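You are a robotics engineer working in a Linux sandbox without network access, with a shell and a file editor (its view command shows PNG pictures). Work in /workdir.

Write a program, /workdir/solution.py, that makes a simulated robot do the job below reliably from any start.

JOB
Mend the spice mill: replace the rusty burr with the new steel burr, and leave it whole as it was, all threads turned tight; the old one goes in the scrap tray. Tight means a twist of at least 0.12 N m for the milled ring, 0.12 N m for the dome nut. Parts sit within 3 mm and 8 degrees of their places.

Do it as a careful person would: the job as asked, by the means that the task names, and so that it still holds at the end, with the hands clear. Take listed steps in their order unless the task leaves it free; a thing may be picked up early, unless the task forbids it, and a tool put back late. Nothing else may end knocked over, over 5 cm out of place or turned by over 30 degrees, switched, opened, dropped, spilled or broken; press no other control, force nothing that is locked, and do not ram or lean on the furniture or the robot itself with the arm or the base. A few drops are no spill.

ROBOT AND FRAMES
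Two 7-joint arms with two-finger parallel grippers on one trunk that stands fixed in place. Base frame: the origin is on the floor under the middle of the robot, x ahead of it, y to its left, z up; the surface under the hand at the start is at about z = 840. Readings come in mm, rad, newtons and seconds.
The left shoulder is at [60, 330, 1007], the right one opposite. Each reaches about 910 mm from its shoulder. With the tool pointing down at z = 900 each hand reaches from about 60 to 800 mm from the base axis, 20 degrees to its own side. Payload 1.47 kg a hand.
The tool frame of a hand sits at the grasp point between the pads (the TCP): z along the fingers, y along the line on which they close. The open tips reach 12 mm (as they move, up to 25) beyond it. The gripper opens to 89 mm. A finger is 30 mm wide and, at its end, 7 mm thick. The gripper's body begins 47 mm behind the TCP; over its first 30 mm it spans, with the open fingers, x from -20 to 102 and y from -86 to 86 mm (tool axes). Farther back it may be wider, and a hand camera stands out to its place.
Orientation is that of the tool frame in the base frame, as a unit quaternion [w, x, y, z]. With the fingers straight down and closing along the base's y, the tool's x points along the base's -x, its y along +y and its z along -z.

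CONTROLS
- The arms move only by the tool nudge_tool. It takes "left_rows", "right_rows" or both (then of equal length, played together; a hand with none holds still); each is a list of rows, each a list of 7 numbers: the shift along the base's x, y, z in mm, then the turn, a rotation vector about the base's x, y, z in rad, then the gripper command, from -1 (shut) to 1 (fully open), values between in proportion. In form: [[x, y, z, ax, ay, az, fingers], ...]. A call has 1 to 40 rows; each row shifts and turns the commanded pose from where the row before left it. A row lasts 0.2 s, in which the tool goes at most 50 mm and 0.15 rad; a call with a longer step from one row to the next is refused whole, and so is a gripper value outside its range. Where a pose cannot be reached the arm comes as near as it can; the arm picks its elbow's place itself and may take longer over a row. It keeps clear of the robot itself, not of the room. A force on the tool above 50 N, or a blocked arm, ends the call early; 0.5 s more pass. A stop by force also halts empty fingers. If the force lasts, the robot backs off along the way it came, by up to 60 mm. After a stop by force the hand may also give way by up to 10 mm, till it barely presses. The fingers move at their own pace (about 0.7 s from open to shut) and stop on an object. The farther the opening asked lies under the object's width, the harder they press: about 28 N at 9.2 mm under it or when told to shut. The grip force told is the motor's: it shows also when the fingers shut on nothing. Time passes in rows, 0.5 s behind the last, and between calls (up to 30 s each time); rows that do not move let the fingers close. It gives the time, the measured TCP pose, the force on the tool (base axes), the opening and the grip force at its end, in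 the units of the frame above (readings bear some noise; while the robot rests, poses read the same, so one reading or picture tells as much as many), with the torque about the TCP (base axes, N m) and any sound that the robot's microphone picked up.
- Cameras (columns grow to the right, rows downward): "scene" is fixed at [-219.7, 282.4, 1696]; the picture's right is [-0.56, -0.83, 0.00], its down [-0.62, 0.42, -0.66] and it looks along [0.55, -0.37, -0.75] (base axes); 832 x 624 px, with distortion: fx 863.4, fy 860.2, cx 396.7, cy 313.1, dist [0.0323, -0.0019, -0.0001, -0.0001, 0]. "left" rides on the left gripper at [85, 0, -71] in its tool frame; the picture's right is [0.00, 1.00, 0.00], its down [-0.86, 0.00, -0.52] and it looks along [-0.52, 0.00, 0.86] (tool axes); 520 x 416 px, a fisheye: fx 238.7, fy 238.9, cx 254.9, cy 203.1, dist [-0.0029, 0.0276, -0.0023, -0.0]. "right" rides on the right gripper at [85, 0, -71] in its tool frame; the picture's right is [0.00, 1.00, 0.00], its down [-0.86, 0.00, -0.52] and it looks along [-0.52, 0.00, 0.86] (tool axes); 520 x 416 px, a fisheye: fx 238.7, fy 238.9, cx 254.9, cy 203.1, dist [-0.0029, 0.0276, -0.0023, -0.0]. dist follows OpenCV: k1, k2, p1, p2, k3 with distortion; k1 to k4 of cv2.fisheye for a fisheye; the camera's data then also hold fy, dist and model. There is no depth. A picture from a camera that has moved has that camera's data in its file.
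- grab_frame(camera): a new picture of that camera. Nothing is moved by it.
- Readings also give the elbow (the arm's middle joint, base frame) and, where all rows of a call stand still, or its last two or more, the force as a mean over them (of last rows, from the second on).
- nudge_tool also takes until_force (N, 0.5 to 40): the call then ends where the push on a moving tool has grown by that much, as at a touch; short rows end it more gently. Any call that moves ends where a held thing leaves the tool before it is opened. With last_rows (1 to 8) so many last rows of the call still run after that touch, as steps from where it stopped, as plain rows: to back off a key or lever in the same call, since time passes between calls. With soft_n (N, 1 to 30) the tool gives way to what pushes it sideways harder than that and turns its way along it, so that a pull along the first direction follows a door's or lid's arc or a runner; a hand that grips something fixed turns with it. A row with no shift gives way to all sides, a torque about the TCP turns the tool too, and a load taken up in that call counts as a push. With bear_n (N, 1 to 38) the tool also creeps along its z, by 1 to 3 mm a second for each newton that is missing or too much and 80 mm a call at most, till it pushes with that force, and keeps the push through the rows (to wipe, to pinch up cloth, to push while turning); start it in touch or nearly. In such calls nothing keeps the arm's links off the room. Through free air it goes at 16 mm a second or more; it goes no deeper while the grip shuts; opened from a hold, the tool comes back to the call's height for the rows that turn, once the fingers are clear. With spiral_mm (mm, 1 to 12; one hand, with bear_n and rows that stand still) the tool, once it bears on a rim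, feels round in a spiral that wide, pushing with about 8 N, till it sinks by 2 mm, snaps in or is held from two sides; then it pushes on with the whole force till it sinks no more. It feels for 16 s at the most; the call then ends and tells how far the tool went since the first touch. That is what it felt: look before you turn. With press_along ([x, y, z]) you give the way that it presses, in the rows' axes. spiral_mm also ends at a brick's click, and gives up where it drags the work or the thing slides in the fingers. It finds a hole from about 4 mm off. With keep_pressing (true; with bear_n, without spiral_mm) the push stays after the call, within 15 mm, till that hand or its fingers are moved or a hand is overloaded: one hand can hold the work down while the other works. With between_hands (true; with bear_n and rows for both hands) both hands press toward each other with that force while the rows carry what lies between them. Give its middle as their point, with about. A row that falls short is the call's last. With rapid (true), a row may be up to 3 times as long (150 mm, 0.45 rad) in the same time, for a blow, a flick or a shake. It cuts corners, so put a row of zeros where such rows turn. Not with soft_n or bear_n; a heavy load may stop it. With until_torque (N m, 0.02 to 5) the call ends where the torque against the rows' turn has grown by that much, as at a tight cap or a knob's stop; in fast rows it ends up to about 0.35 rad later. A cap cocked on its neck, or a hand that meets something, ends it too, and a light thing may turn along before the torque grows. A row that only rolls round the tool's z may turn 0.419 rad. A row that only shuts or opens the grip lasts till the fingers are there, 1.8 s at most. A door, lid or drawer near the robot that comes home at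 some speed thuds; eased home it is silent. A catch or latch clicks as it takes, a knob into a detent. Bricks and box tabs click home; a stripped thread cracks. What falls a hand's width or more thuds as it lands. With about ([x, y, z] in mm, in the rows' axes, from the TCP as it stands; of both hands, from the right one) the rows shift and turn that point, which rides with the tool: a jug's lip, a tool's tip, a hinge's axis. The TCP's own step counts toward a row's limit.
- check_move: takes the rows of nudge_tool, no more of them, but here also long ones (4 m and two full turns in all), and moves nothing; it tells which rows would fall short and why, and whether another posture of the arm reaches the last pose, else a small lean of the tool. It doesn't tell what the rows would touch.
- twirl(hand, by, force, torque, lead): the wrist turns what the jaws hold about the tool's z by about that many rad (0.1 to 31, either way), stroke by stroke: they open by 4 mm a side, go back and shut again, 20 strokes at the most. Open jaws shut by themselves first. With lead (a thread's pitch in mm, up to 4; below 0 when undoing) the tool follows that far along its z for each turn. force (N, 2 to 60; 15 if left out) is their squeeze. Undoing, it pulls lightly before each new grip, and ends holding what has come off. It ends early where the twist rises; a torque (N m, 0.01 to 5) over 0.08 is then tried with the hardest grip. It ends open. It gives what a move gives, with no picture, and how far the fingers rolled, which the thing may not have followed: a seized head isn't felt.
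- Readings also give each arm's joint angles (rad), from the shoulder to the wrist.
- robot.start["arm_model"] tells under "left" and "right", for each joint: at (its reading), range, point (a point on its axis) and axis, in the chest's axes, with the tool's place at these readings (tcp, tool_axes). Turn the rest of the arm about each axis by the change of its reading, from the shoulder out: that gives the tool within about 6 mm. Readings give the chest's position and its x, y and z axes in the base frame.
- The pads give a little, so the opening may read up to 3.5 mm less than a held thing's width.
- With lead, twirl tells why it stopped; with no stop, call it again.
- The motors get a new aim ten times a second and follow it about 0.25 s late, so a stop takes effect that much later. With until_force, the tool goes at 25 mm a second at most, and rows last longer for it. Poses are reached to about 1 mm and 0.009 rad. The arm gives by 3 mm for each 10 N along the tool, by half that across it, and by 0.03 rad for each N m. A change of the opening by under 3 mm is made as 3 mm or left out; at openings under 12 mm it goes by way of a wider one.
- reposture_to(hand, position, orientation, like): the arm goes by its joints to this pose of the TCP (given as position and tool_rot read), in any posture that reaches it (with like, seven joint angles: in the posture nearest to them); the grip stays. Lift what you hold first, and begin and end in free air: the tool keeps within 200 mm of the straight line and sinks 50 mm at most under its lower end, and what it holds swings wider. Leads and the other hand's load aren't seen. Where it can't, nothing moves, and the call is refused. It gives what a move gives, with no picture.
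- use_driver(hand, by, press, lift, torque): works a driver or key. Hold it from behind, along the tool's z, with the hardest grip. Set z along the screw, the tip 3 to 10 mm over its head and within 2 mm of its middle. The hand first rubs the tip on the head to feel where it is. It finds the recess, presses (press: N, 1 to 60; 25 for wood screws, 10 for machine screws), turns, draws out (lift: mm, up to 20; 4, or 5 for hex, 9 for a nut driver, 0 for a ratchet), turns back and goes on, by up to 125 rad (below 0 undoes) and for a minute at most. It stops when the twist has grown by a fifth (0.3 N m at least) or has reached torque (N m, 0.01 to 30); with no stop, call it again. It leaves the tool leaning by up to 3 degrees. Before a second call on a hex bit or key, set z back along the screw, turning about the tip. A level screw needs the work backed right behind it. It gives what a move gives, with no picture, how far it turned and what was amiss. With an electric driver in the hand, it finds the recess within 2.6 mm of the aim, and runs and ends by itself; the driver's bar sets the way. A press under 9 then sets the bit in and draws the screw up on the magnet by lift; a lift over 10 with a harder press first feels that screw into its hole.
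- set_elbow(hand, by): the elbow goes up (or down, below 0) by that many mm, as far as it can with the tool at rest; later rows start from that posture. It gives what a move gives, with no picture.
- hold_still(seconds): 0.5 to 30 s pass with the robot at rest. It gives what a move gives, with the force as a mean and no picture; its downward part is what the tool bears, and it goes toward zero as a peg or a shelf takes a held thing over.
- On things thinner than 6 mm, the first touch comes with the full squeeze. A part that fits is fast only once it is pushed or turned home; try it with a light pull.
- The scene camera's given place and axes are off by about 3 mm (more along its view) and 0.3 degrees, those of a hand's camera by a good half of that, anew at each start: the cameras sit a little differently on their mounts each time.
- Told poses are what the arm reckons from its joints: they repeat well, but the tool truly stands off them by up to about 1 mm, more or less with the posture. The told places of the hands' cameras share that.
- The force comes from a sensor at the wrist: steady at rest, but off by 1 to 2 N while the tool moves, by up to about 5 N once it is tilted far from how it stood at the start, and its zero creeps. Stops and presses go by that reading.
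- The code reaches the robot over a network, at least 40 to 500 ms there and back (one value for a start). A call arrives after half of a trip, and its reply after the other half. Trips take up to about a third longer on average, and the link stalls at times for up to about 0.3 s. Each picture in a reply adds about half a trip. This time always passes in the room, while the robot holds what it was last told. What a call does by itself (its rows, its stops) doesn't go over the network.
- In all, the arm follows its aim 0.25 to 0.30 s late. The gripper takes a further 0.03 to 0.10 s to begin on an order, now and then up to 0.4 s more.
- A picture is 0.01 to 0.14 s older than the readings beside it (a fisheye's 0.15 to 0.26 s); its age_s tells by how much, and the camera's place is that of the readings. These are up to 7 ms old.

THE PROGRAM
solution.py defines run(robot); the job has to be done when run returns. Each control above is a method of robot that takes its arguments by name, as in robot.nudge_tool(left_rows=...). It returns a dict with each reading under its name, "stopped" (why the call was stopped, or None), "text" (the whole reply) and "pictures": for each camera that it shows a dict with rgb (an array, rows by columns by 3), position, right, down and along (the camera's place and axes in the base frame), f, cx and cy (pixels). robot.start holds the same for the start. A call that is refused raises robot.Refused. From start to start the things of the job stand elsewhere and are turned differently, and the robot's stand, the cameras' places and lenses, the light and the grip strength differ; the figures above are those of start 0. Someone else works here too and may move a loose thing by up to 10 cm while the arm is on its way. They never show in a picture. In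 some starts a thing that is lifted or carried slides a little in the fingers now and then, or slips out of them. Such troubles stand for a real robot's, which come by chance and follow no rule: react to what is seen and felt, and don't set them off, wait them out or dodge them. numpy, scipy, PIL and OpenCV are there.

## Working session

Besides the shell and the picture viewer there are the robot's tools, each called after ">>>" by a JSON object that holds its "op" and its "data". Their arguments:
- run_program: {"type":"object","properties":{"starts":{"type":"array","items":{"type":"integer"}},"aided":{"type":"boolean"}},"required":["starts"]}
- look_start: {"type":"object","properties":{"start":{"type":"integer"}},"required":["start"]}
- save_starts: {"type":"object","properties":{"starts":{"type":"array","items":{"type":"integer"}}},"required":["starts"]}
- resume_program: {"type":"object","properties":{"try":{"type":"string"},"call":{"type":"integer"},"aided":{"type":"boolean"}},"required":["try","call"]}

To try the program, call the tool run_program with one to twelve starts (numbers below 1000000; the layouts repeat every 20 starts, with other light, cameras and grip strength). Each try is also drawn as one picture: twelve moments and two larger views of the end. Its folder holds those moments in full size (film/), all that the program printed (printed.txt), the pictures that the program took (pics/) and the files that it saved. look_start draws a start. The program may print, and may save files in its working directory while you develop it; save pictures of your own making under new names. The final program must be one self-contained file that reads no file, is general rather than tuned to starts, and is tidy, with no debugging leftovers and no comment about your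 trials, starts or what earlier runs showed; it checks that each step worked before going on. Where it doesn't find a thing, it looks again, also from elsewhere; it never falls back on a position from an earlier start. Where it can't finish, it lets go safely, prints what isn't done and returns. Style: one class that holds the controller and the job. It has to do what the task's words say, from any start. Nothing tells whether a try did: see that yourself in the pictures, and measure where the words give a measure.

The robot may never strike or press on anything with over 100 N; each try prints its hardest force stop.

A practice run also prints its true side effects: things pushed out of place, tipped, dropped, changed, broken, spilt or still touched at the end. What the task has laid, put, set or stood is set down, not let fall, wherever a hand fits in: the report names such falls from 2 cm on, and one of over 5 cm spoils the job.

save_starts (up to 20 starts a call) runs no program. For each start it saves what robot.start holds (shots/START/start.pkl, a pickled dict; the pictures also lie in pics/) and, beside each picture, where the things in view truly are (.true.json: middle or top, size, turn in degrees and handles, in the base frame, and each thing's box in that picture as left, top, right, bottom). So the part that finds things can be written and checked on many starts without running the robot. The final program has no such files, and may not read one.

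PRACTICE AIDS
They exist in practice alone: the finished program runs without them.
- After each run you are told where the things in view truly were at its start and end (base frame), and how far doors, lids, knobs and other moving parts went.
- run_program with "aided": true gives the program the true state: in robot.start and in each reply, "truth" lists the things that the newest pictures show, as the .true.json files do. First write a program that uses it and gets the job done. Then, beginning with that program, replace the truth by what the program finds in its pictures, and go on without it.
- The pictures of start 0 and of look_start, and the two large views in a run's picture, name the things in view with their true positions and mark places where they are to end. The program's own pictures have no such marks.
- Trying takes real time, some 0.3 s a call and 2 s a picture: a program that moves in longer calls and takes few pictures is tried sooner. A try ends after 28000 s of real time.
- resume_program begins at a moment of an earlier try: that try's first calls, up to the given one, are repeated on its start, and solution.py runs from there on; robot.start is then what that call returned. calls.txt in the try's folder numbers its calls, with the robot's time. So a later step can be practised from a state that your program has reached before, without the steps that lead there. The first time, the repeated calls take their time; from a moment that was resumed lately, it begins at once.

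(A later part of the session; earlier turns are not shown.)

```bash
cd /workdir/work/v2; ls -la; wc -l *.py; cat build.sh; cat head.py
```

```text
total 148
drwxr-xr-x 2 agent agent  4096 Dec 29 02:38 .
drwxr-xr-x 5 agent agent  4096 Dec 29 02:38 ..
-rw-r--r-- 1 agent agent   247 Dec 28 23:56 a.txt
-rw-r--r-- 1 agent agent 10098 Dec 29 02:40 arm.py
-rw-r--r-- 1 agent agent  2905 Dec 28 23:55 b.txt
-rw-r--r-- 1 agent agent   243 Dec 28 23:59 build.sh
-rw-r--r-- 1 agent agent  4649 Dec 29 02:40 dev.py
-rw-r--r-- 1 agent agent   918 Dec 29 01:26 e1.py
-rw-r--r-- 1 agent agent  1760 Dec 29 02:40 e2.py
-rw-r--r-- 1 agent agent    69 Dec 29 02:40 e2p.py
-rw-r--r-- 1 agent agent  1256 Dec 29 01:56 e3.py
-rw-r--r-- 1 agent agent   275 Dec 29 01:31 ed.py
-rw-r--r-- 1 agent agent  4546 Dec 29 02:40 head.py
-rw-r--r-- 1 agent agent 26231 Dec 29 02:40 job.py
-rw-r--r-- 1 agent agent  1113 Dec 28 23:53 lib.py
-rw-r--r-- 1 agent agent  8831 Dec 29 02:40 see.py
-rw-r--r-- 1 agent agent    69 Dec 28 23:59 short.py
-rw-r--r-- 1 agent agent  1299 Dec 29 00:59 summ.py
-rw-r--r-- 1 agent agent   372 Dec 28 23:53 t4.py
-rw-r--r-- 1 agent agent  1048 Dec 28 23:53 t5.py
-rw-r--r-- 1 agent agent  1764 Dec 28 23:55 t6.py
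-rw-r--r-- 1 agent agent  1143 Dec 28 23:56 t7.py
-rw-r--r-- 1 agent agent  1363 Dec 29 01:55 t8.py
-rw-r--r-- 1 agent agent  1857 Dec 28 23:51 t_scan.py
-rw-r--r-- 1 agent agent    43 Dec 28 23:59 tail.py
  183 arm.py
   68 dev.py
   16 e1.py
   27 e2.py
    1 e2p.py
   18 e3.py
    4 ed.py
   86 head.py
  504 job.py
   20 lib.py
  140 see.py
    2 short.py
   19 summ.py
    8 t4.py
   15 t5.py
   23 t6.py
   24 t7.py
   26 t8.py
   28 t_scan.py
    4 tail.py
 1216 total
cd /workdir/work/v2; cat head.py arm.py see.py job.py ${@:-tail.py} > /workdir/solution.py; python -m pyflakes /workdir/solution.py 2>/dev/null; python -c "import ast;ast.parse(open('/workdir/solution.py').read())"; wc -l /workdir/solution.py
"""Mend the spice mill: take it apart, swap the rusty burr for the steel one, and put it together again.

The left arm does the work. Things are found by matching their drawn outlines against the edges in the
pictures of its hand camera; the spindle's axis is then felt through the grips on the threaded parts.
"""
import contextlib
import math
from collections import namedtuple

import cv2
import numpy as np
from scipy.spatial.transform import Rotation

TABLE = 840.0
SPINDLE_TOP = TABLE + 167.0
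LOOKOUT = TABLE + 300.0
PIN_HEIGHT = 10.0
KNOB_REACH = 61.0
FULL_OPENING = 88.8
THREAD_TURNS = 6.0
WRIST_SWING = 2.2
TIGHT = 0.16
RIGHTING_LEANS = math.radians(-12), math.radians(58)
FAIR_MATCH = 0.42
GOOD_MATCH = 0.53
TIME_LIMIT = 1800.0
QUARTER = math.pi / 2
YAWS = [math.radians(degrees) for degrees in range(90, 316, 15)] + [math.radians(60)]
UP = np.array([0.0, 0.0, 1.0])
DOWN = Rotation.from_quat([0, 1, 0, 0])

# Sizes in mm. seat: height of the foot over the table in the whole mill. hold: the foot in tool axes when
# gripped. lean: the hand's tilt, which lets it reach down beside the spindle. period: the turn after which
# the thing looks the same again, 0 if it is round. topples: the (roll, pitch) in degrees at which it can lie.
Part = namedtuple("Part", "name width radius height seat hold lean pitch period topples",
                  defaults=(None, 0.0, 0.0, 0.0, ()))
NUT = Part("dome nut", 22, 11, 19, 158, (0, 0, 27.0), pitch=1.0, topples=((90, 0), (120, 0), (156, 0)))
CRANK = Part("crank", 18, 9, 12, 146, (0, 0, 26.8), period=math.tau, topples=((90, 0), (-90, 0), (180, -18)))
RING = Part("milled ring", 32, 16, 10, 136, (0, 0, 26.5), pitch=1.25)
HOPPER = Part("hopper", 20, 44, 66, 70, (0, 0, 77.5), period=math.pi)
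SPACER = Part("brass spacer", 16, 8, 21.5, 99, (0, 0, 33.0), topples=((90, 0),))
OLD_BURR = Part("rusty burr", 18, 17, 29, 70, (-18.75, 0, 44.5), math.radians(30), topples=((107, 0), (180, 0)))
NEW_BURR = OLD_BURR._replace(name="steel burr")
PLATE = Part("mill", 94, 47, 5, 65)
TRAY = Part("scrap tray", 80, 64, 22, 0)


def lathe(*profile, x=0.0):
    """Rings of points, one for each (radius, height)."""
    angles = np.linspace(0, math.tau, 40, endpoint=False)
    return np.vstack([np.c_[x + r * np.cos(angles), r * np.sin(angles), np.full(40, z)] for r, z in profile])


def slab(x0, x1, half_width, *heights):
    """Points over a level rectangle, once for each height."""
    grid = np.meshgrid(np.linspace(x0, x1, 7), np.linspace(-half_width, half_width, 7), heights)
    return np.stack(grid, -1).reshape(-1, 3)


# bodies: convex pieces. upper, lower: (piece, shade) painted on top when that end faces the camera.
# level: the height of the plainest edges.
Outline = namedtuple("Outline", "bodies upper lower level")
KNOB = lathe((5, 4), (5, 12), (10.5, 24), (10.5, 29), (7, 33), x=KNOB_REACH)
OUTLINES = {
    NUT: Outline([lathe((11, 0), (11, 9)), lathe((10.3, 9), (10, 13), (8.3, 16.5), (4.5, 18.7))],
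                 [], [(lathe((11, 0)), 2), (lathe((3, 0)), 1)], 12),
    CRANK: Outline([lathe((9, 0), (9, 12)), slab(0, 66, 6, 0, 4), KNOB],
                   [(KNOB, 2), (lathe((9, 12)), 2), (lathe((3.3, 12)), 1)],
                   [(slab(0, 66, 6, 0, 4), 2), (lathe((9, 0)), 2), (lathe((3.3, 0)), 1)], 12),
    RING: Outline([lathe((16, 0), (16, 10))], [(lathe((15.7, 10)), 2), (lathe((4, 10)), 1)], [], 10),
    HOPPER: Outline([lathe((43.5, 0), (43.5, 4)), lathe((26, 20), (43, 56))],
                    [(lathe((43, 56)), 2), (lathe((40.5, 56)), 1), (slab(-43.5, 43.5, 6, 60), 2),
                     (lathe((10, 66)), 2), (lathe((4.4, 66)), 1)], [], 60),
    SPACER: Outline([lathe((8, 0), (8, 21.5))], [(lathe((8, 21.5)), 2), (lathe((4.4, 21.5)), 1)],
                    [(lathe((8, 0)), 2), (lathe((4.4, 0)), 1)], 21.5),
    OLD_BURR: Outline([lathe((17, 0), (16.5, 5), (12, 18)), lathe((9, 18), (9, 29))],
                      [(lathe((9, 29)), 2), (lathe((4.4, 29)), 1)], [(lathe((17, 0)), 2), (lathe((4.4, 0)), 1)], 29),
    PLATE: Outline([lathe((47, 0), (47, 4.5))], [(lathe((22.5, 12)), 2), (lathe((19, 12)), 1)], [], 5),
    TRAY: Outline([np.array([p for p in slab(-49, 49, 39, 22) if abs(p[0]) == 49 or abs(p[1]) == 39])], [], [], 15),
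}
OUTLINES[NEW_BURR] = OUTLINES[OLD_BURR]
# score: the share of the outline that lies on edges. evidence: the same, but it grows with the outline's length.
Sight = namedtuple("Sight", "score foot rot evidence", defaults=(0.0,))
MILL_BODY = np.vstack([slab(-65, 65, 65, 20, 65), lathe(*((4, z) for z in range(71, 168, 12)))])
```

```bash
cd /workdir/work/v2; cat arm.py
```

```text
class MillJob:
    def __init__(self, robot):
        self.robot = robot
        self.state = dict(robot.start)
        self.deadline = self.state["clock"] + TIME_LIMIT
        self.opening = self.state["left_width"]
        self.camera_shift = np.zeros(3)
        self.axis = self.axis_seen = np.array([420.0, -40.0])
        self.felt = []
        self.posture = self.state["left_joint angles"]
        self.lookouts = self.lookouts_around(self.axis)
        self.first_views = {}                                                             # lookout: its first picture
        self.on_mill = dict.fromkeys((OLD_BURR, SPACER, HOPPER, RING, CRANK, NUT), 0.0)   # part: height over its seat
        self.loose = {}                                                                   # thing: its last sight
        self.headings = {}                                                                # keyed part: as it was found
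        self.fallen = set()                                                               # parts that may lie anyhow
        self.held = self.foot = self.twist = None
        self.take_measured_pose()

    # ------------------------------------------------------------ the arm
    @staticmethod
    def orientation(yaw, lean):
        return Rotation.from_euler("z", yaw) * DOWN * Rotation.from_euler("y", lean)

    def measured(self):
        w, x, y, z = self.state["left_tool_rot"]
        return np.array(self.state["left_position"], float), Rotation.from_quat([x, y, z, w])

    def wrist(self):
        return self.state["left_joint angles"][6]

    def weight(self):
        return self.state.get("left_mean force", self.state["left_force"])[2]

    def point(self, in_tool):
        position, rot = self.measured()
        return position + rot.apply(in_tool)

    def tcp_for(self, in_tool, place, yaw, lean):
        return np.asarray(place, float) - self.orientation(yaw, lean).apply(in_tool)

    def take_measured_pose(self):
        self.aim, rot = self.measured()
        self.aim_rot = rot
        ahead, across, _ = rot.as_matrix().T
        yaw = math.atan2(-across[0], across[1])
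        self.yaw = yaw + math.tau * round((self.wrist() + 3.0 - yaw) / math.tau)
        self.lean = math.asin(ahead[2])

    def rows(self, poses):
        """The steps from the commanded pose through poses of (position, yaw, lean, opening)."""
        rows, last, last_rot = [], self.aim, self.aim_rot
        for position, yaw, lean, opening in poses:
            rot = self.orientation(yaw, lean)
            turn = (rot * last_rot.inv()).as_rotvec()
            fingers = min(2 * opening / FULL_OPENING - 1, 1)
            rows.append([float(v) for v in (*(position - last).round(6), *turn.round(8), fingers)])
            last, last_rot = position, rot
        return rows

    def play(self, poses, **options):
        """Go through the poses; return why the arm stopped, if it did."""
        for first in range(0, len(poses), 40):
            if self.state["clock"] > self.deadline:
                raise RuntimeError("the time is up")
            batch = poses[first:first + 40]
            reply = self.robot.nudge_tool(left_rows=self.rows(batch), **options)
            self.state.pop("left_mean force", None)
            self.state.update(reply)
            self.aim, self.yaw, self.lean, self.opening = batch[-1]
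            self.aim_rot = self.orientation(self.yaw, self.lean)
            if reply["stopped"] or "bear_n" in options:
                self.take_measured_pose()
            if self.held and self.state["left_width"] < self.held.width - 5:
                raise InterruptedError(f"the {self.held.name} slipped out of the fingers")
            if reply["stopped"]:
                return reply["stopped"]
        return None

    def path(self, position=None, yaw=None, lean=None, opening=None, step=40.0, turn=0.3, rest=0, start=None):
        """Poses along a straight line from the commanded pose (or from start), with rest still ones at the end."""
        start = start or (self.aim, self.yaw, self.lean, self.opening)
        end = [a if b is None else b for a, b in zip(start, (position, yaw, lean, opening))]
        shift, swing, tip = np.asarray(end[0], float) - start[0], end[1] - start[1], end[2] - start[2]
        if max(abs(start[2]), abs(end[2])) > 0.03 or np.linalg.norm(shift) * turn > 0.5 * abs(swing):
            turn = min(turn, 0.135)
        count = max(1, math.ceil(max(np.linalg.norm(shift) / step, math.hypot(swing, tip) / turn)))
        shares = [i / count for i in range(1, count + 1)] + [1.0] * rest
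        return [(start[0] + s * shift, start[1] + s * swing, start[2] + s * tip, end[3]) for s in shares]

    def move(self, position=None, yaw=None, lean=None, opening=None, step=40.0, turn=0.3, rest=0, **options):
        return self.play(self.path(position, yaw, lean, opening, step, turn, rest), **options)

    def glide(self, position=None, yaw=None, lean=None, opening=None, step=40.0):
        """A move through free air, which has to arrive."""
        stopped = self.move(position, yaw, lean, opening, min(step, 25) if self.held else step)
        if stopped or np.linalg.norm(self.measured()[0] - self.aim) > 6:
            raise RuntimeError("the arm is hindered on its way")

    def clear_height(self):
        """The TCP height at which the fingers, and what they hold, pass over the mill."""
        hanging = np.linalg.norm(self.foot) if self.held else 0
        return SPINDLE_TOP + (12 if CRANK in self.on_mill else 0) + max(hanging, 30) + 18

    def rise(self):
        if self.aim[2] < self.clear_height() - 1:
            self.glide(np.r_[self.aim[:2], self.clear_height()], step=30)

    def travel(self, position, yaw, lean, opening=None):
        """Up, across and down to the pose; a short step is made directly."""
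        if np.linalg.norm((position - self.aim)[:2]) > 20 or math.hypot(yaw - self.yaw, lean - self.lean) > 0.2:
            self.rise()
            self.glide(np.r_[position[:2], max(self.clear_height(), position[2])], yaw, lean, opening)
        if np.linalg.norm(position - self.aim) > 0.1 or opening not in (None, self.opening):
            self.glide(position, yaw, lean, opening)

    def reaches(self, position, yaw, lean):
        """Whether the arm can travel to the pose."""
        start = np.r_[self.aim[:2], max(self.clear_height(), self.aim[2])], self.yaw, self.lean
        end = np.r_[position[:2], max(self.clear_height(), position[2])], yaw, lean
        poses = [(*(a + share * (b - a) for a, b in zip(start, end)), self.opening) for share in np.linspace(0, 1, 7)]
        reply = self.robot.check_move(left_rows=self.rows(poses + [(position, yaw, lean, self.opening)]))
        return "every row is in reach" in reply["text"]

    def unwind(self):
        """The elbow wanders as the hand goes round: bring it back to its first posture, high over the table."""
        if abs(self.state["left_joint angles"][0] - self.posture[0]) > 0.7:
            self.travel(np.r_[self.lookouts[0], LOOKOUT], QUARTER, 0)
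            with contextlib.suppress(self.robot.Refused):
                self.state.update(self.robot.reposture_to(
                    hand="left", position=self.state["left_position"], orientation=self.state["left_tool_rot"],
                    like=[*self.posture[:6], self.wrist()]))
            self.take_measured_pose()

    def centre(self, in_tool, xy):
        """Correct the aim until a point that rides with the tool stands over xy."""
        for _ in range(2):
            error = xy - self.point(in_tool)[:2]
            if np.linalg.norm(error) < 0.55:
                break
            self.move(self.aim + np.r_[error * (1 - 0.4 / np.linalg.norm(error)), 0])

    def shut_on(self, part, width):
        self.move(opening=0, rest=1)
        if abs(self.state["left_width"] - width + 0.4) < 2.5:
            self.held = part
        return self.held is not None

    def release(self):
        self.held = None
        self.move(opening=self.state["left_width"] + 12, rest=1)

    def put_right_arm_aside(self):
        shift = np.array([330.0, -580.0, TABLE + 390]) - self.state["right_position"]
        count = math.ceil(np.linalg.norm(shift) / 40)
        reply = self.robot.nudge_tool(right_rows=[[*map(float, shift / count), 0, 0, 0, 1]] * count)
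        if reply["stopped"]:
            raise RuntimeError("the right arm is hindered on its way")

    # ------------------------------------------------------------ keeping the hand off other things
    def surroundings(self, part):
        """Points on everything known but the part itself, thing by thing."""
        things = {p: Sight(1, self.seat_of(p), Rotation.from_euler("z", self.headings.get(p, 0))) for p in self.on_mill}
        things.update(self.loose)
        body = np.r_[self.axis, TABLE] + Rotation.from_euler("z", self.headings[HOPPER]).apply(MILL_BODY)
        return [body] + [self.points_of(p, sight) for p, sight in things.items() if p != part]

    def gap(self, points, position, yaw, lean, opening):
        """How near the fingers, the gripper's body and the wrist come to the points."""
        points = self.orientation(yaw, lean).inv().apply(points - position)
        boxes = [((-15, -opening / 2 - 10, -47), (15, opening / 2 + 10, 25)),
                 ((-20, -86, -77), (102, 86, -47)), ((-66, -60, -250), (102, 60, -77))]
        return min(np.linalg.norm(points - np.clip(points, low, high), axis=1).min() for low, high in boxes)

    def stance(self, part, place, in_tool, lean, opening, yaws, least_gap=1):
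        """The yaw, among yaws, at which the hand best reaches a place and stays off the other things."""
        points = np.vstack(self.surroundings(part))
        gaps = {yaw: self.gap(points, self.tcp_for(in_tool, place, yaw, lean), yaw, lean, opening) for yaw in yaws}
        for yaw in sorted(gaps, key=lambda yaw: 1.5 * abs(yaw - QUARTER) - min(gaps[yaw], 20)):
            if gaps[yaw] > least_gap and self.reaches(self.tcp_for(in_tool, place, yaw, lean), yaw, lean):
                return yaw
        return None
```

```bash
cd /workdir/work/v2; cat see.py
```

```text
    # ------------------------------------------------------------ pictures
    @staticmethod
    def plan_view(picture, middle, half, scale):
        """The level plane through middle as the fisheye sees it, in log colours; columns run along x, rows along y."""
        steps = np.arange(-half, half + 1) / scale
        x, y = np.meshgrid(middle[0] + steps, middle[1] + steps)
        rays = np.dstack([x, y, np.full_like(x, middle[2])]) - picture["position"]
        right, down, along = (rays @ np.asarray(picture[axis]) for axis in ("right", "down", "along"))
        aside = np.maximum(np.hypot(right, down), 1e-9)
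        angle = np.arctan2(aside, along)
        bent = angle * np.polyval([*picture["dist"][3::-1], 1], angle ** 2) / aside
        columns = (picture["cx"] + picture["f"] * right * bent).astype(np.float32)
        rows = (picture["cy"] + picture["fy"] * down * bent).astype(np.float32)
        view = cv2.remap(picture["rgb"].astype(np.float32), columns, rows, cv2.INTER_CUBIC)
        return np.log(np.maximum(view, 0) + 25)

    @staticmethod
    def edges(image, faint):
        """Edge directions as doubled angles, of length near 1 where the edge is well over faint."""
        image = cv2.GaussianBlur(image, (0, 0), 1.0)
        gx, gy = (np.atleast_3d(cv2.Scharr(image, cv2.CV_32F, *way, scale=1 / 32)) for way in ((1, 0), (0, 1)))
        field = np.dstack([(gx * gx - gy * gy).sum(2), (2 * gx * gy).sum(2)])
        return field / ((gx * gx + gy * gy).sum(2, keepdims=True) + faint ** 2)

    @staticmethod
    def sketch(part, foot, rot, eye, middle):
        """The part's outline as (corners, shade) in the plane through middle, seen from eye."""
        outline = OUTLINES[part]
        facing = rot.apply(UP) @ (eye - foot) / np.linalg.norm(eye - foot)
        faces = outline.upper if facing > 0.25 else outline.lower if facing < -0.25 else []
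        shapes = []
        for piece, shade in [(body, 1) for body in outline.bodies] + faces:
            rays = rot.apply(piece) + foot - eye
            shapes.append((eye[:2] - middle[:2] + rays[:, :2] * (middle[2] - eye[2]) / rays[:, 2:], shade))
        return shapes

    def match(self, picture, part, spot, rots, reach):
        """The best fit of the part, turned by one of rots and resting within reach of spot."""
        eye, points = picture["position"], np.vstack(OUTLINES[part].bodies)
        middle = spot + OUTLINES[part].level * UP
        scale = min(3.0, 2 * picture["f"] / np.linalg.norm(eye - middle))
        feet = [spot - np.r_[rot.apply(UP)[:2] * part.height / 2, rot.apply(points)[:, 2].min()] for rot in rots]
        sketches = [self.sketch(part, foot, rot, eye, middle) for foot, rot in zip(feet, rots)]
        half = 5 + int(scale * max(np.abs(corners).max() for shapes in sketches for corners, _ in shapes))
        slack = 1 + math.ceil(reach * scale)
        view = self.plan_view(picture, middle, half + slack, scale)
        seen = self.edges(2 * view - view.mean(2, keepdims=True), 0.03)
        sights = []
        for foot, rot, shapes in zip(feet, rots, sketches):
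            canvas = np.zeros((2 * half + 1,) * 2, np.uint8)
            for corners, shade in shapes:
                hull = cv2.convexHull(np.round((corners * scale + half) * 16).astype(np.int32))
                cv2.fillConvexPoly(canvas, hull, 100 * shade, cv2.LINE_AA, 4)
            drawn = self.edges(canvas.astype(np.float32), 15)
            length = np.linalg.norm(drawn, axis=2).sum()
            scores = cv2.matchTemplate(seen, drawn, cv2.TM_CCORR) / length
            row, column = np.unravel_index(scores[1:-1, 1:-1].argmax(), (2 * slack - 1,) * 2)
            peak = scores[row:row + 3, column:column + 3]
            fine = [(a - c) / min(2 * (a - 2 * b + c), -1e-6) for a, b, c in (peak[1], peak[:, 1])]
            shift = (np.array([column, row]) + 1 - slack + np.clip(fine, -1, 1)) / scale
            sights.append(Sight(peak[1, 1], foot + np.r_[shift, 0], rot, peak[1, 1] * math.sqrt(length / scale ** 2)))
        return max(sights, key=lambda sight: sight.score)

    @staticmethod
    def middle_of(part, sight):
        return sight.foot + sight.rot.apply(UP) * part.height / 2

    @staticmethod
    def heading_of(rot):
        x, y, _ = rot.apply([1, 0, 0])
        return math.atan2(y, x)

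    @staticmethod
    def points_of(part, sight):
        return sight.foot + sight.rot.apply(np.vstack(OUTLINES[part].bodies))

    @staticmethod
    def attitudes(part, step, tilts=(0, 0)):
        """The part standing, or lying with those tilts, at headings that are step degrees apart."""
        span = math.degrees(part.period) if tilts in ((0, 0), (180, 0)) else 360
        return [Rotation.from_euler("xyz", [*tilts, heading], degrees=True) for heading in np.arange(0, span or 1, step)]

    def sight(self, picture, part, spot, rots, reach):
        """Match the part, then refine its place and attitude."""
        best = self.match(picture, part, spot, rots, reach)
        for step in np.radians([6, 3, 1.5, 0.75]):
            tipped = np.cross(UP, best.rot.apply(UP))
            axes = [UP, tipped / np.linalg.norm(tipped)] if np.linalg.norm(tipped) > 0.05 else [UP] * bool(part.period)
            rots = [best.rot] + [Rotation.from_rotvec(way * step * axis) * best.rot for axis in axes for way in (1, -1)]
            best = self.match(picture, part, np.r_[self.middle_of(part, best)[:2], spot[2]], rots, 3)
        return best

    def scan(self, picture, part, middle, rots):
        """The likeliest sights of the part within about 200 mm of middle, best first."""
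        tiles = [middle + [x, y, 0] for x in range(-160, 161, 80) for y in range(-160, 161, 80)]
        rough = sorted((self.match(picture, part, tile, rots, 42) for tile in tiles), key=lambda sight: -sight.score)
        fine = [self.sight(picture, part, np.r_[self.middle_of(part, sight)[:2], middle[2]], [sight.rot], 5)
                for sight in rough[:8]]
        fine.sort(key=lambda sight: -sight.score)
        return [s for i, s in enumerate(fine) if all(np.linalg.norm(s.foot - other.foot) > 20 for other in fine[:i])]

    def news_in(self, picture, first_picture, middle, known):
        """The places that show most edges which the first picture lacked, leaving out the known things."""
        def sharpness(of):
            view = cv2.GaussianBlur(self.plan_view(of, np.r_[middle, TABLE + 5], 220, 1.0), (0, 0), 1.0)
            return cv2.morphologyEx(view, cv2.MORPH_GRADIENT, np.ones((3, 3))).max(2)

        news = np.clip(sharpness(picture) - cv2.dilate(sharpness(first_picture), np.ones((5, 5))) - 0.05, 0, 0.1)
        eye, hidden = picture["position"], np.zeros(news.shape, np.uint8)
        for rays in (points - eye for points in known):
            corners = eye[:2] - middle + 220 + rays[:, :2] * (TABLE + 5 - eye[2]) / rays[:, 2:]
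            cv2.fillConvexPoly(hidden, cv2.convexHull(corners.astype(np.int32)), 1)
        news = cv2.GaussianBlur(news * (1 - cv2.dilate(hidden, np.ones((11, 11)))), (0, 0), 10)
        peaks = np.argwhere((news == cv2.dilate(news, np.ones((41, 41)))) & (news > 0.008))
        return [middle + peak[::-1] - 220 for peak in sorted(peaks, key=lambda peak: -news[tuple(peak)])]

    def rusty(self, picture, part, sight):
        warmth = self.plan_view(picture, self.middle_of(part, sight), 150, 1.0) @ [1, -1, 0]
        return warmth[142:159, 142:159].mean() > np.median(warmth) + 0.12

    def tray_in(self, picture, middle):
        """The tray, if a red oblong of its size is in view."""
        red = cv2.GaussianBlur(self.plan_view(picture, np.r_[middle, TABLE + 15], 250, 1.0), (0, 0), 1.5) @ [1, -2, 1]
        mask = (red > np.median(red) + 0.5).astype(np.uint8)
        for contour in cv2.findContours(mask, cv2.RETR_EXTERNAL, cv2.CHAIN_APPROX_SIMPLE)[0]:
            centre, sides, heading = cv2.minAreaRect(contour)
            if np.abs(np.sort(sides) - [80, 100]).max() < 14 and cv2.contourArea(contour) > 0.6 * np.prod(sides):
                rot = Rotation.from_euler("z", heading + 90 * (sides[0] < sides[1]), degrees=True)
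                return Sight(1.0, np.r_[middle + centre - 250, TABLE], rot)
        return None

    def room_in(self, picture, middle, half):
        """For each point of a plan view with 2 mm to the pixel: how far bare table reaches around it."""
        view = self.plan_view(picture, np.r_[middle, TABLE], half, 0.5)
        view = cv2.medianBlur(cv2.morphologyEx(view, cv2.MORPH_CLOSE, np.ones((3, 3))), 5)
        colour = view - view.mean(2, keepdims=True)
        odd = np.linalg.norm(colour - np.median(colour, (0, 1)), axis=2) > 0.15
        steep = cv2.morphologyEx(view, cv2.MORPH_GRADIENT, np.ones((3, 3))).max(2) > 0.2
        return 2 * cv2.distanceTransform((~(odd | steep)).astype(np.uint8), cv2.DIST_L2, 5)
```

```bash
cd /workdir/work/v2; sed -n 1,330p job.py
```

```text
    # ------------------------------------------------------------ finding things
    def picture(self):
        self.move(rest=1)
        picture = dict(self.robot.grab_frame(camera="left")["pictures"]["left"])
        picture["position"] = np.asarray(picture["position"]) + self.measured()[1].apply(self.camera_shift)
        return picture

    @staticmethod
    def lookouts_around(axis):
        return [axis + (x, y) for x in (-20, -110, 90) for y in (130, 350, -90)]

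    def overviews(self, near):
        """(middle, picture) from high over the table: the main lookouts, then the others, each nearest first."""
        order = sorted(range(len(self.lookouts)), key=lambda i: (i > 2, np.linalg.norm(self.lookouts[i] - near)))
        for middle in [near] * bool(self.held) + [self.lookouts[i] for i in order]:
            position, lean = np.r_[middle, self.clear_height() if self.held else LOOKOUT], self.lean if self.held else 0
            yaw = next((yaw for yaw in (QUARTER, math.pi) if self.reaches(position, yaw, lean)), None)
            if yaw:
                self.travel(position, yaw, lean, None if self.held else FULL_OPENING)
                picture = self.picture()
                if not self.held:
                    self.first_views.setdefault(tuple(middle), picture)
                yield middle, picture

    def seat_of(self, part):
        return np.r_[self.axis, TABLE + part.seat + self.on_mill.get(part, 0)]

    def mill_mark(self):
        return HOPPER if HOPPER in self.on_mill else PLATE

    def mill_from_above(self, xy, yaw=QUARTER):
        """Look straight down on the mill at xy: the picture, and the sight of its hopper or plate."""
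        self.travel(np.r_[xy, SPINDLE_TOP + 70], yaw, 0, 60)
        picture, mark = self.picture(), self.mill_mark()
        floors = [TABLE + mark.seat + lifted for lifted in ([0, PIN_HEIGHT] if mark is HOPPER else [0])]
        rots = self.attitudes(mark, 10)
        if self.headings:
            rots = [Rotation.from_euler("z", self.headings[HOPPER])]
        sights = [self.sight(picture, mark, np.r_[xy, floor], rots, 15) for floor in floors]
        return picture, max(sights, key=lambda sight: sight.score)

    def mill_leads(self):
        yield self.axis
        for middle, picture in self.overviews(self.axis):
            mark = self.mill_mark()
            yield self.scan(picture, mark, np.r_[middle, TABLE + mark.seat], self.attitudes(mark, 15))[0].foot[:2]

    def watch_mill(self):
        """Look at the mill, follow it if it has moved, and return the picture and the sight."""
        for xy in self.mill_leads():
            picture, sight = self.mill_from_above(xy)
            if sight.score > GOOD_MATCH and np.linalg.norm(sight.foot[:2] - xy) > 6:
                picture, sight = self.mill_from_above(sight.foot[:2])
            if sight.score > GOOD_MATCH:
                if np.linalg.norm(sight.foot[:2] - self.axis) > (1.3 if HOPPER in self.on_mill else 2.2):
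                    self.axis, self.axis_seen, self.felt = sight.foot[:2], sight.foot[:2], []
                if HOPPER in self.on_mill:
                    self.on_mill[HOPPER] = round(sight.foot[2] - TABLE - HOPPER.seat)
                return picture, sight
        raise RuntimeError("the mill is not to be seen")

    def calibrate(self, sight):
        """The hand camera sits a little off its told place: shift it so that the sight falls on the axis."""
        error = self.axis - sight.foot[:2]
        if sight.score > GOOD_MATCH and np.linalg.norm(error) < 7:
            self.camera_shift += self.measured()[1].inv().apply(np.r_[error, 0])

    def fits(self, part, picture, sight):
        """Whether the sight is really of this part, and not of another thing that looks like it."""
        middle = self.middle_of(part, sight)[:2]
        for other, place in self.loose.items():
            if other not in (part, TRAY) and np.linalg.norm(middle - self.middle_of(other, place)[:2]) < other.radius + 4:
                return False
        if np.abs(middle - self.axis).max() < 60:
            return False
        return part not in (OLD_BURR, NEW_BURR) or self.rusty(picture, part, sight) == (part is OLD_BURR)

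    def floor_under(self, xy):
        tray = self.loose.get(TRAY)
        inside = tray and (np.abs(tray.rot.inv().apply(np.r_[xy, TABLE] - tray.foot)[:2]) < [47, 37]).all()
        return np.r_[xy, TABLE + (4 if inside else 0)]

    def peer_at(self, part, spot, close):
        """A picture of the spot from as near as the hand safely gets, or None."""
        for lean, height in [(0, 65)] * close + [(0, 130), (OLD_BURR.lean, 130), (0, 200)]:
            distance = (0, 0, part.height + height)
            yaw = self.stance(part, spot, distance, lean, FULL_OPENING, YAWS, least_gap=10)
            if yaw:
                self.travel(self.tcp_for(distance, spot, yaw, lean), yaw, lean, FULL_OPENING)
                return self.picture()
        return None

    def inspect(self, part, xy, sure):
        """Look closely for a loose part near xy; from higher up first, unless it is sure to be there."""
        for _ in range(4):
            spot = self.floor_under(xy)
            picture = self.peer_at(part, spot, sure)
            if picture is None:
                return None
            ways = [self.attitudes(part, 8)] + [self.attitudes(part, 15, tilts) for tilts in part.topples * (part in self.fallen)]
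            sights = [self.sight(picture, part, spot, rots, 45 if part is CRANK else 25) for rots in ways]
            sight = max(sights, key=lambda sight: sight.evidence)
            if sight.score < (GOOD_MATCH if sure else FAIR_MATCH) or not self.fits(part, picture, sight):
                return None
            xy, last = self.middle_of(part, sight)[:2], xy
            if sure and np.linalg.norm(xy - last) < 6:
                return sight
            sure = True
        return None

    def leads(self, part):
        """Places where a loose part may be, and whether it was left just there."""
        near = self.axis + (0, 130)
        if part in self.loose:
            near = self.middle_of(part, self.loose[part])[:2]
            yield near, part not in self.fallen
            self.fallen.add(part)
        for middle, picture in self.overviews(near):
            for xy in self.news_in(picture, self.first_views[tuple(middle)], middle, self.surroundings(part))[:3]:
                yield xy, False
            sights = self.scan(picture, part, np.r_[middle, TABLE], self.attitudes(part, 12))
            for sight in [s for s in sights if s.score > FAIR_MATCH and self.fits(part, picture, s)][:2]:
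                yield self.middle_of(part, sight)[:2], False

    def find(self, part):
        sight = next(filter(None, (self.inspect(part, xy, sure) for xy, sure in self.leads(part))), None)
        if sight is None:
            raise RuntimeError(f"the {part.name} is not to be seen")
        if part is HOPPER and (sight.rot * self.loose[part].rot.inv()).magnitude() > QUARTER:
            sight = sight._replace(rot=sight.rot * Rotation.from_euler("z", math.pi))
        self.loose[part] = sight
        self.fallen.discard(part)
        return sight

    def find_tray(self):
        near = self.loose[TRAY].foot[:2] + (0, 90) if TRAY in self.loose else self.axis + (0, 130)
        for middle, picture in self.overviews(near):
            sight = self.tray_in(picture, middle)
            if sight:
                self.loose[TRAY] = sight
                return sight
        raise RuntimeError("the scrap tray is not to be seen")

    def locate(self, part):
        if part not in self.on_mill:
            return self.find(part)
        picture, sight = self.watch_mill()
        if part is CRANK:
            sight = self.sight(picture, CRANK, self.seat_of(CRANK), self.attitudes(CRANK, 6), 4)
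        if part is HOPPER and not self.on_mill[HOPPER]:
            self.headings[HOPPER] = self.heading_of(sight.rot)
        return Sight(sight.score, self.seat_of(part), sight.rot)

    def free_spot(self, part, taken=()):
        """Bare table beside the mill, with room for the part and the fingers."""
        points = np.vstack([*self.surroundings(part), *taken])[:, :2]
        knob = KNOB_REACH * np.array([math.cos(self.headings[CRANK]), math.sin(self.headings[CRANK])])
        spots = np.array([self.axis + (x, y) for x in range(-80, 131, 10) for y in range(200, 471, 10)])
        for middle, picture in self.overviews(self.axis + (0, 330)):
            room, gaps = self.room_in(picture, middle, 100), []
            for centres in [spots, spots + knob] if part is CRANK else [spots]:
                columns, rows = np.round((centres - middle) / 2 + 100).astype(int).T
                in_view = np.abs(centres - middle).max(1) < 200
                gaps.append(room[rows.clip(0, 200), columns.clip(0, 200)] * in_view)
                gaps.append(np.linalg.norm(points - centres[:, None], axis=2).min(1))
            merits = np.minimum(np.min(gaps, 0) - part.radius, 50) - 0.03 * np.linalg.norm(spots - self.axis, axis=1)
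            if merits.max() > 15:
                return np.r_[spots[merits.argmax()], TABLE]
        raise RuntimeError(f"there is no room for the {part.name}")

    def survey(self):
        """Find the mill, how its keyed parts point, the tray and the spare burr."""
        self.put_right_arm_aside()
        picture = dict(self.robot.start["pictures"]["left"])
        picture["position"] = np.asarray(picture["position"])
        sight = self.scan(picture, HOPPER, self.seat_of(HOPPER), self.attitudes(HOPPER, 15))[0]
        if sight.score > GOOD_MATCH:
            self.axis = self.axis_seen = sight.foot[:2]
        picture, front = self.watch_mill()
        crank = self.sight(picture, CRANK, self.seat_of(CRANK), self.attitudes(CRANK, 6), 4)
        self.headings = {HOPPER: self.heading_of(front.rot), CRANK: self.heading_of(crank.rot)}
        if self.reaches(self.aim, 3 * QUARTER, 0):
            _, back = self.mill_from_above(self.axis, 3 * QUARTER)
            if back.score > GOOD_MATCH:
                self.axis = self.axis_seen = (front.foot[:2] + back.foot[:2]) / 2
                self.calibrate(back)
        self.lookouts = self.lookouts_around(self.axis)
        next(self.overviews(self.axis), None)
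        self.find_tray()
        self.find(NEW_BURR)

    # ------------------------------------------------------------ threads
    def feel_axis(self):
        """A grip on a part that sits on the spindle tells where the axis is along the closing line."""
        position, rot = self.measured()
        across = rot.apply([0, 1, 0])[:2]
        self.felt = self.felt[-9:] + [(across, across @ position[:2])]
        lines = np.array([line for line, _ in self.felt])
        gaps = np.array([offset for _, offset in self.felt]) - lines @ self.axis_seen
        self.axis = self.axis_seen + np.linalg.solve(lines.T @ lines + 0.3 * np.eye(2), lines.T @ gaps)

    def on_thread(self, idle):
        """Pull lightly: a part on its thread holds the hand back."""
        low = np.r_[self.aim[:2], self.measured()[0][2]]
        for pull in (1.6, 3.2):
            self.move(low + pull * UP, rest=3)
            if self.weight() - idle < -1.7:
                self.move(low)
                return True
        return False

    def lift_off(self):
        """Draw the held part off the spindle; return False, and lower it again, if it is held back."""
        low = self.aim
        if self.move(low + (SPINDLE_TOP + 10 - self.point(self.foot)[2]) * UP, step=5, until_force=8):
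            self.move(low, step=5, until_force=12)
            return False
        self.on_mill.pop(self.held, None)
        return True

    def regrip(self, part, wrist):
        """Let go of a part on its thread, roll the wrist and grip it anew; return the weight felt with no load."""
        self.held = None
        loose = self.path(opening=part.width + 10, rest=1)
        tcp = self.seat_of(part) + (part.hold[2] - 0.3) * UP
        self.play(loose + self.path(tcp, self.yaw + wrist - self.wrist(), turn=0.4, rest=3, start=loose[-1]))
        idle = self.weight()
        if not self.shut_on(part, part.width):
            raise RuntimeError(f"the {part.name} is not where it was on the spindle")
        self.foot = np.array(part.hold)
        self.feel_axis()
        return idle

    def stroke(self, part, wrist, turn, **options):
        """Turn the held part along its thread until the wrist stands at that angle; return why it stopped."""
        before, swing = self.yaw, wrist - self.wrist()
        tcp = np.r_[self.axis, self.aim[2] + part.pitch * swing / math.tau]
        stopped = self.move(tcp, before + swing, turn=turn, rest=2, **options)
        raised = self.on_mill[part] + part.pitch * (self.yaw - before) / math.tau
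        self.on_mill[part] = float(np.clip(raised, 0, part.pitch * THREAD_TURNS))
        return stopped

    def unscrew(self, part):
        for _ in range(16):
            idle = self.regrip(part, -WRIST_SWING)
            self.stroke(part, WRIST_SWING, 0.4)
            self.feel_axis()
            if self.on_mill[part] > part.pitch * (THREAD_TURNS - 0.3) and not self.on_thread(idle) and self.lift_off():
                return
        raise RuntimeError(f"the {part.name} does not come off")

    def start_thread(self, part, idle):
        """Turn the part on the thread's end under a light push; return whether it took."""
        self.move(self.aim - 1.2 * UP, rest=2)
        self.stroke(part, -WRIST_SWING, 0.2, until_torque=0.1)
        return self.on_thread(idle)

    def screw_on(self, part):
        for _ in range(16):
            self.regrip(part, WRIST_SWING)
            near_seat = self.on_mill[part] < 1.2 * part.pitch
            if self.stroke(part, -WRIST_SWING, 0.15 if near_seat else 0.4, until_torque=0.08) and self.tighten(part):
                return
        raise RuntimeError(f"the {part.name} does not get tight")

    def tighten(self, part):
        """Turn on slowly; return whether the twist got well over the one asked for."""
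        self.regrip(part, max(self.wrist(), -0.5))
        tight = self.stroke(part, self.wrist() - 0.9, 0.08, until_torque=TIGHT)
        for _ in range(4):                  # a stop springs the hand back, so the last turns are plain ones
            self.move(yaw=self.yaw - 0.08)
            if self.state["left_torque"][2] > TIGHT + 0.03:
                break
        return bool(tight)

    # ------------------------------------------------------------ taking and putting
    def grip_yaws(self, part, sight):
        """Keyed parts are taken across their bar, round ones from any side."""
        if part.period:
            yaw = self.heading_of(sight.rot) % math.pi
            return [yaw for yaw in (yaw, yaw + math.pi) if 0.7 < yaw < 5.6]
        return [QUARTER] if part in self.on_mill else YAWS

    def grip(self, part, sight, shunned):
        """Close the fingers on the part where it was seen; return whether they hold it."""
        mounted, opening = part in self.on_mill, part.width + 14
        yaws = self.grip_yaws(part, sight)
        fresh = [yaw for yaw in yaws if all(abs(yaw - other) > 0.6 for other in shunned)] or yaws
        yaw = min(yaws) if mounted else self.stance(part, sight.foot, part.hold, part.lean, opening, fresh)
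        if yaw is None:
            raise RuntimeError(f"the {part.name} is out of reach")
        shunned.append(yaw)
        goal = self.tcp_for(part.hold, sight.foot, yaw, part.lean)
        depth = SPINDLE_TOP - sight.foot[2] if mounted and part.lean else 14 if part is HOPPER else part.height
        self.travel(goal + (depth + 6) * UP, yaw, part.lean, opening)
        self.centre(part.hold, sight.foot[:2])
        if not self.move(np.r_[self.aim[:2], goal[2]], step=5, until_force=6):
            self.centre(part.hold, sight.foot[:2])
            if self.shut_on(part, part.width):
                position, rot = self.measured()
                self.foot = rot.inv().apply(sight.foot - position) * [1, 0, 1]
                self.twist = self.heading_of(sight.rot) - yaw
                return True
            self.move(opening=opening, rest=1)
        self.glide(np.r_[self.aim[:2], goal[2] + depth + 6], step=15)
        return False

    def righting_grip(self, part, sight):
        """How to take a toppled part: (tcp, yaw, lean, the lean to set it down with, its width).

        A part whose foot points where the wrist cannot turn is only laid down another way round."""
        points, axis = self.points_of(part, sight), sight.rot.apply(UP)
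        upside_down = axis[2] < -0.94
        foot_end = self.heading_of(sight.rot) + QUARTER if upside_down else math.atan2(-axis[1], -axis[0])
        other_way = RIGHTING_LEANS if upside_down or part is SPACER else (0, 0)
        for yaw, (lean, last_lean) in (foot_end % math.tau, RIGHTING_LEANS), ((foot_end + math.pi) % math.tau, other_way):
            local = self.orientation(yaw, 0).inv().apply(points)
            middle = self.orientation(yaw, 0).apply(local.min(0) + local.max(0)) / 2
            tcp, width = self.floor_under(middle[:2]) + 28.6 * UP, np.ptp(local[:, 1])
            if last_lean:                   # the part has to stick out beyond the fingers, to meet the table first
                down = self.orientation(yaw, lean - last_lean).apply(UP)
                tcp[:2] -= max(0, 28.5 - ((points - tcp) @ down).max()) * down[:2] / (down[:2] @ down[:2])
            if 0.7 < yaw < 5.6 and self.stance(part, tcp, (0, 0, 0), lean, width + 14, [yaw]):
                return tcp, yaw, lean, last_lean, width
        raise RuntimeError(f"the {part.name} lies where the hand cannot take it")

    def stand_up(self, part, sight):
        """Take a toppled part from above, lean the hand over so that the part comes about upright, and set it down."""
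        spot = self.free_spot(part)
        self.unwind()
```

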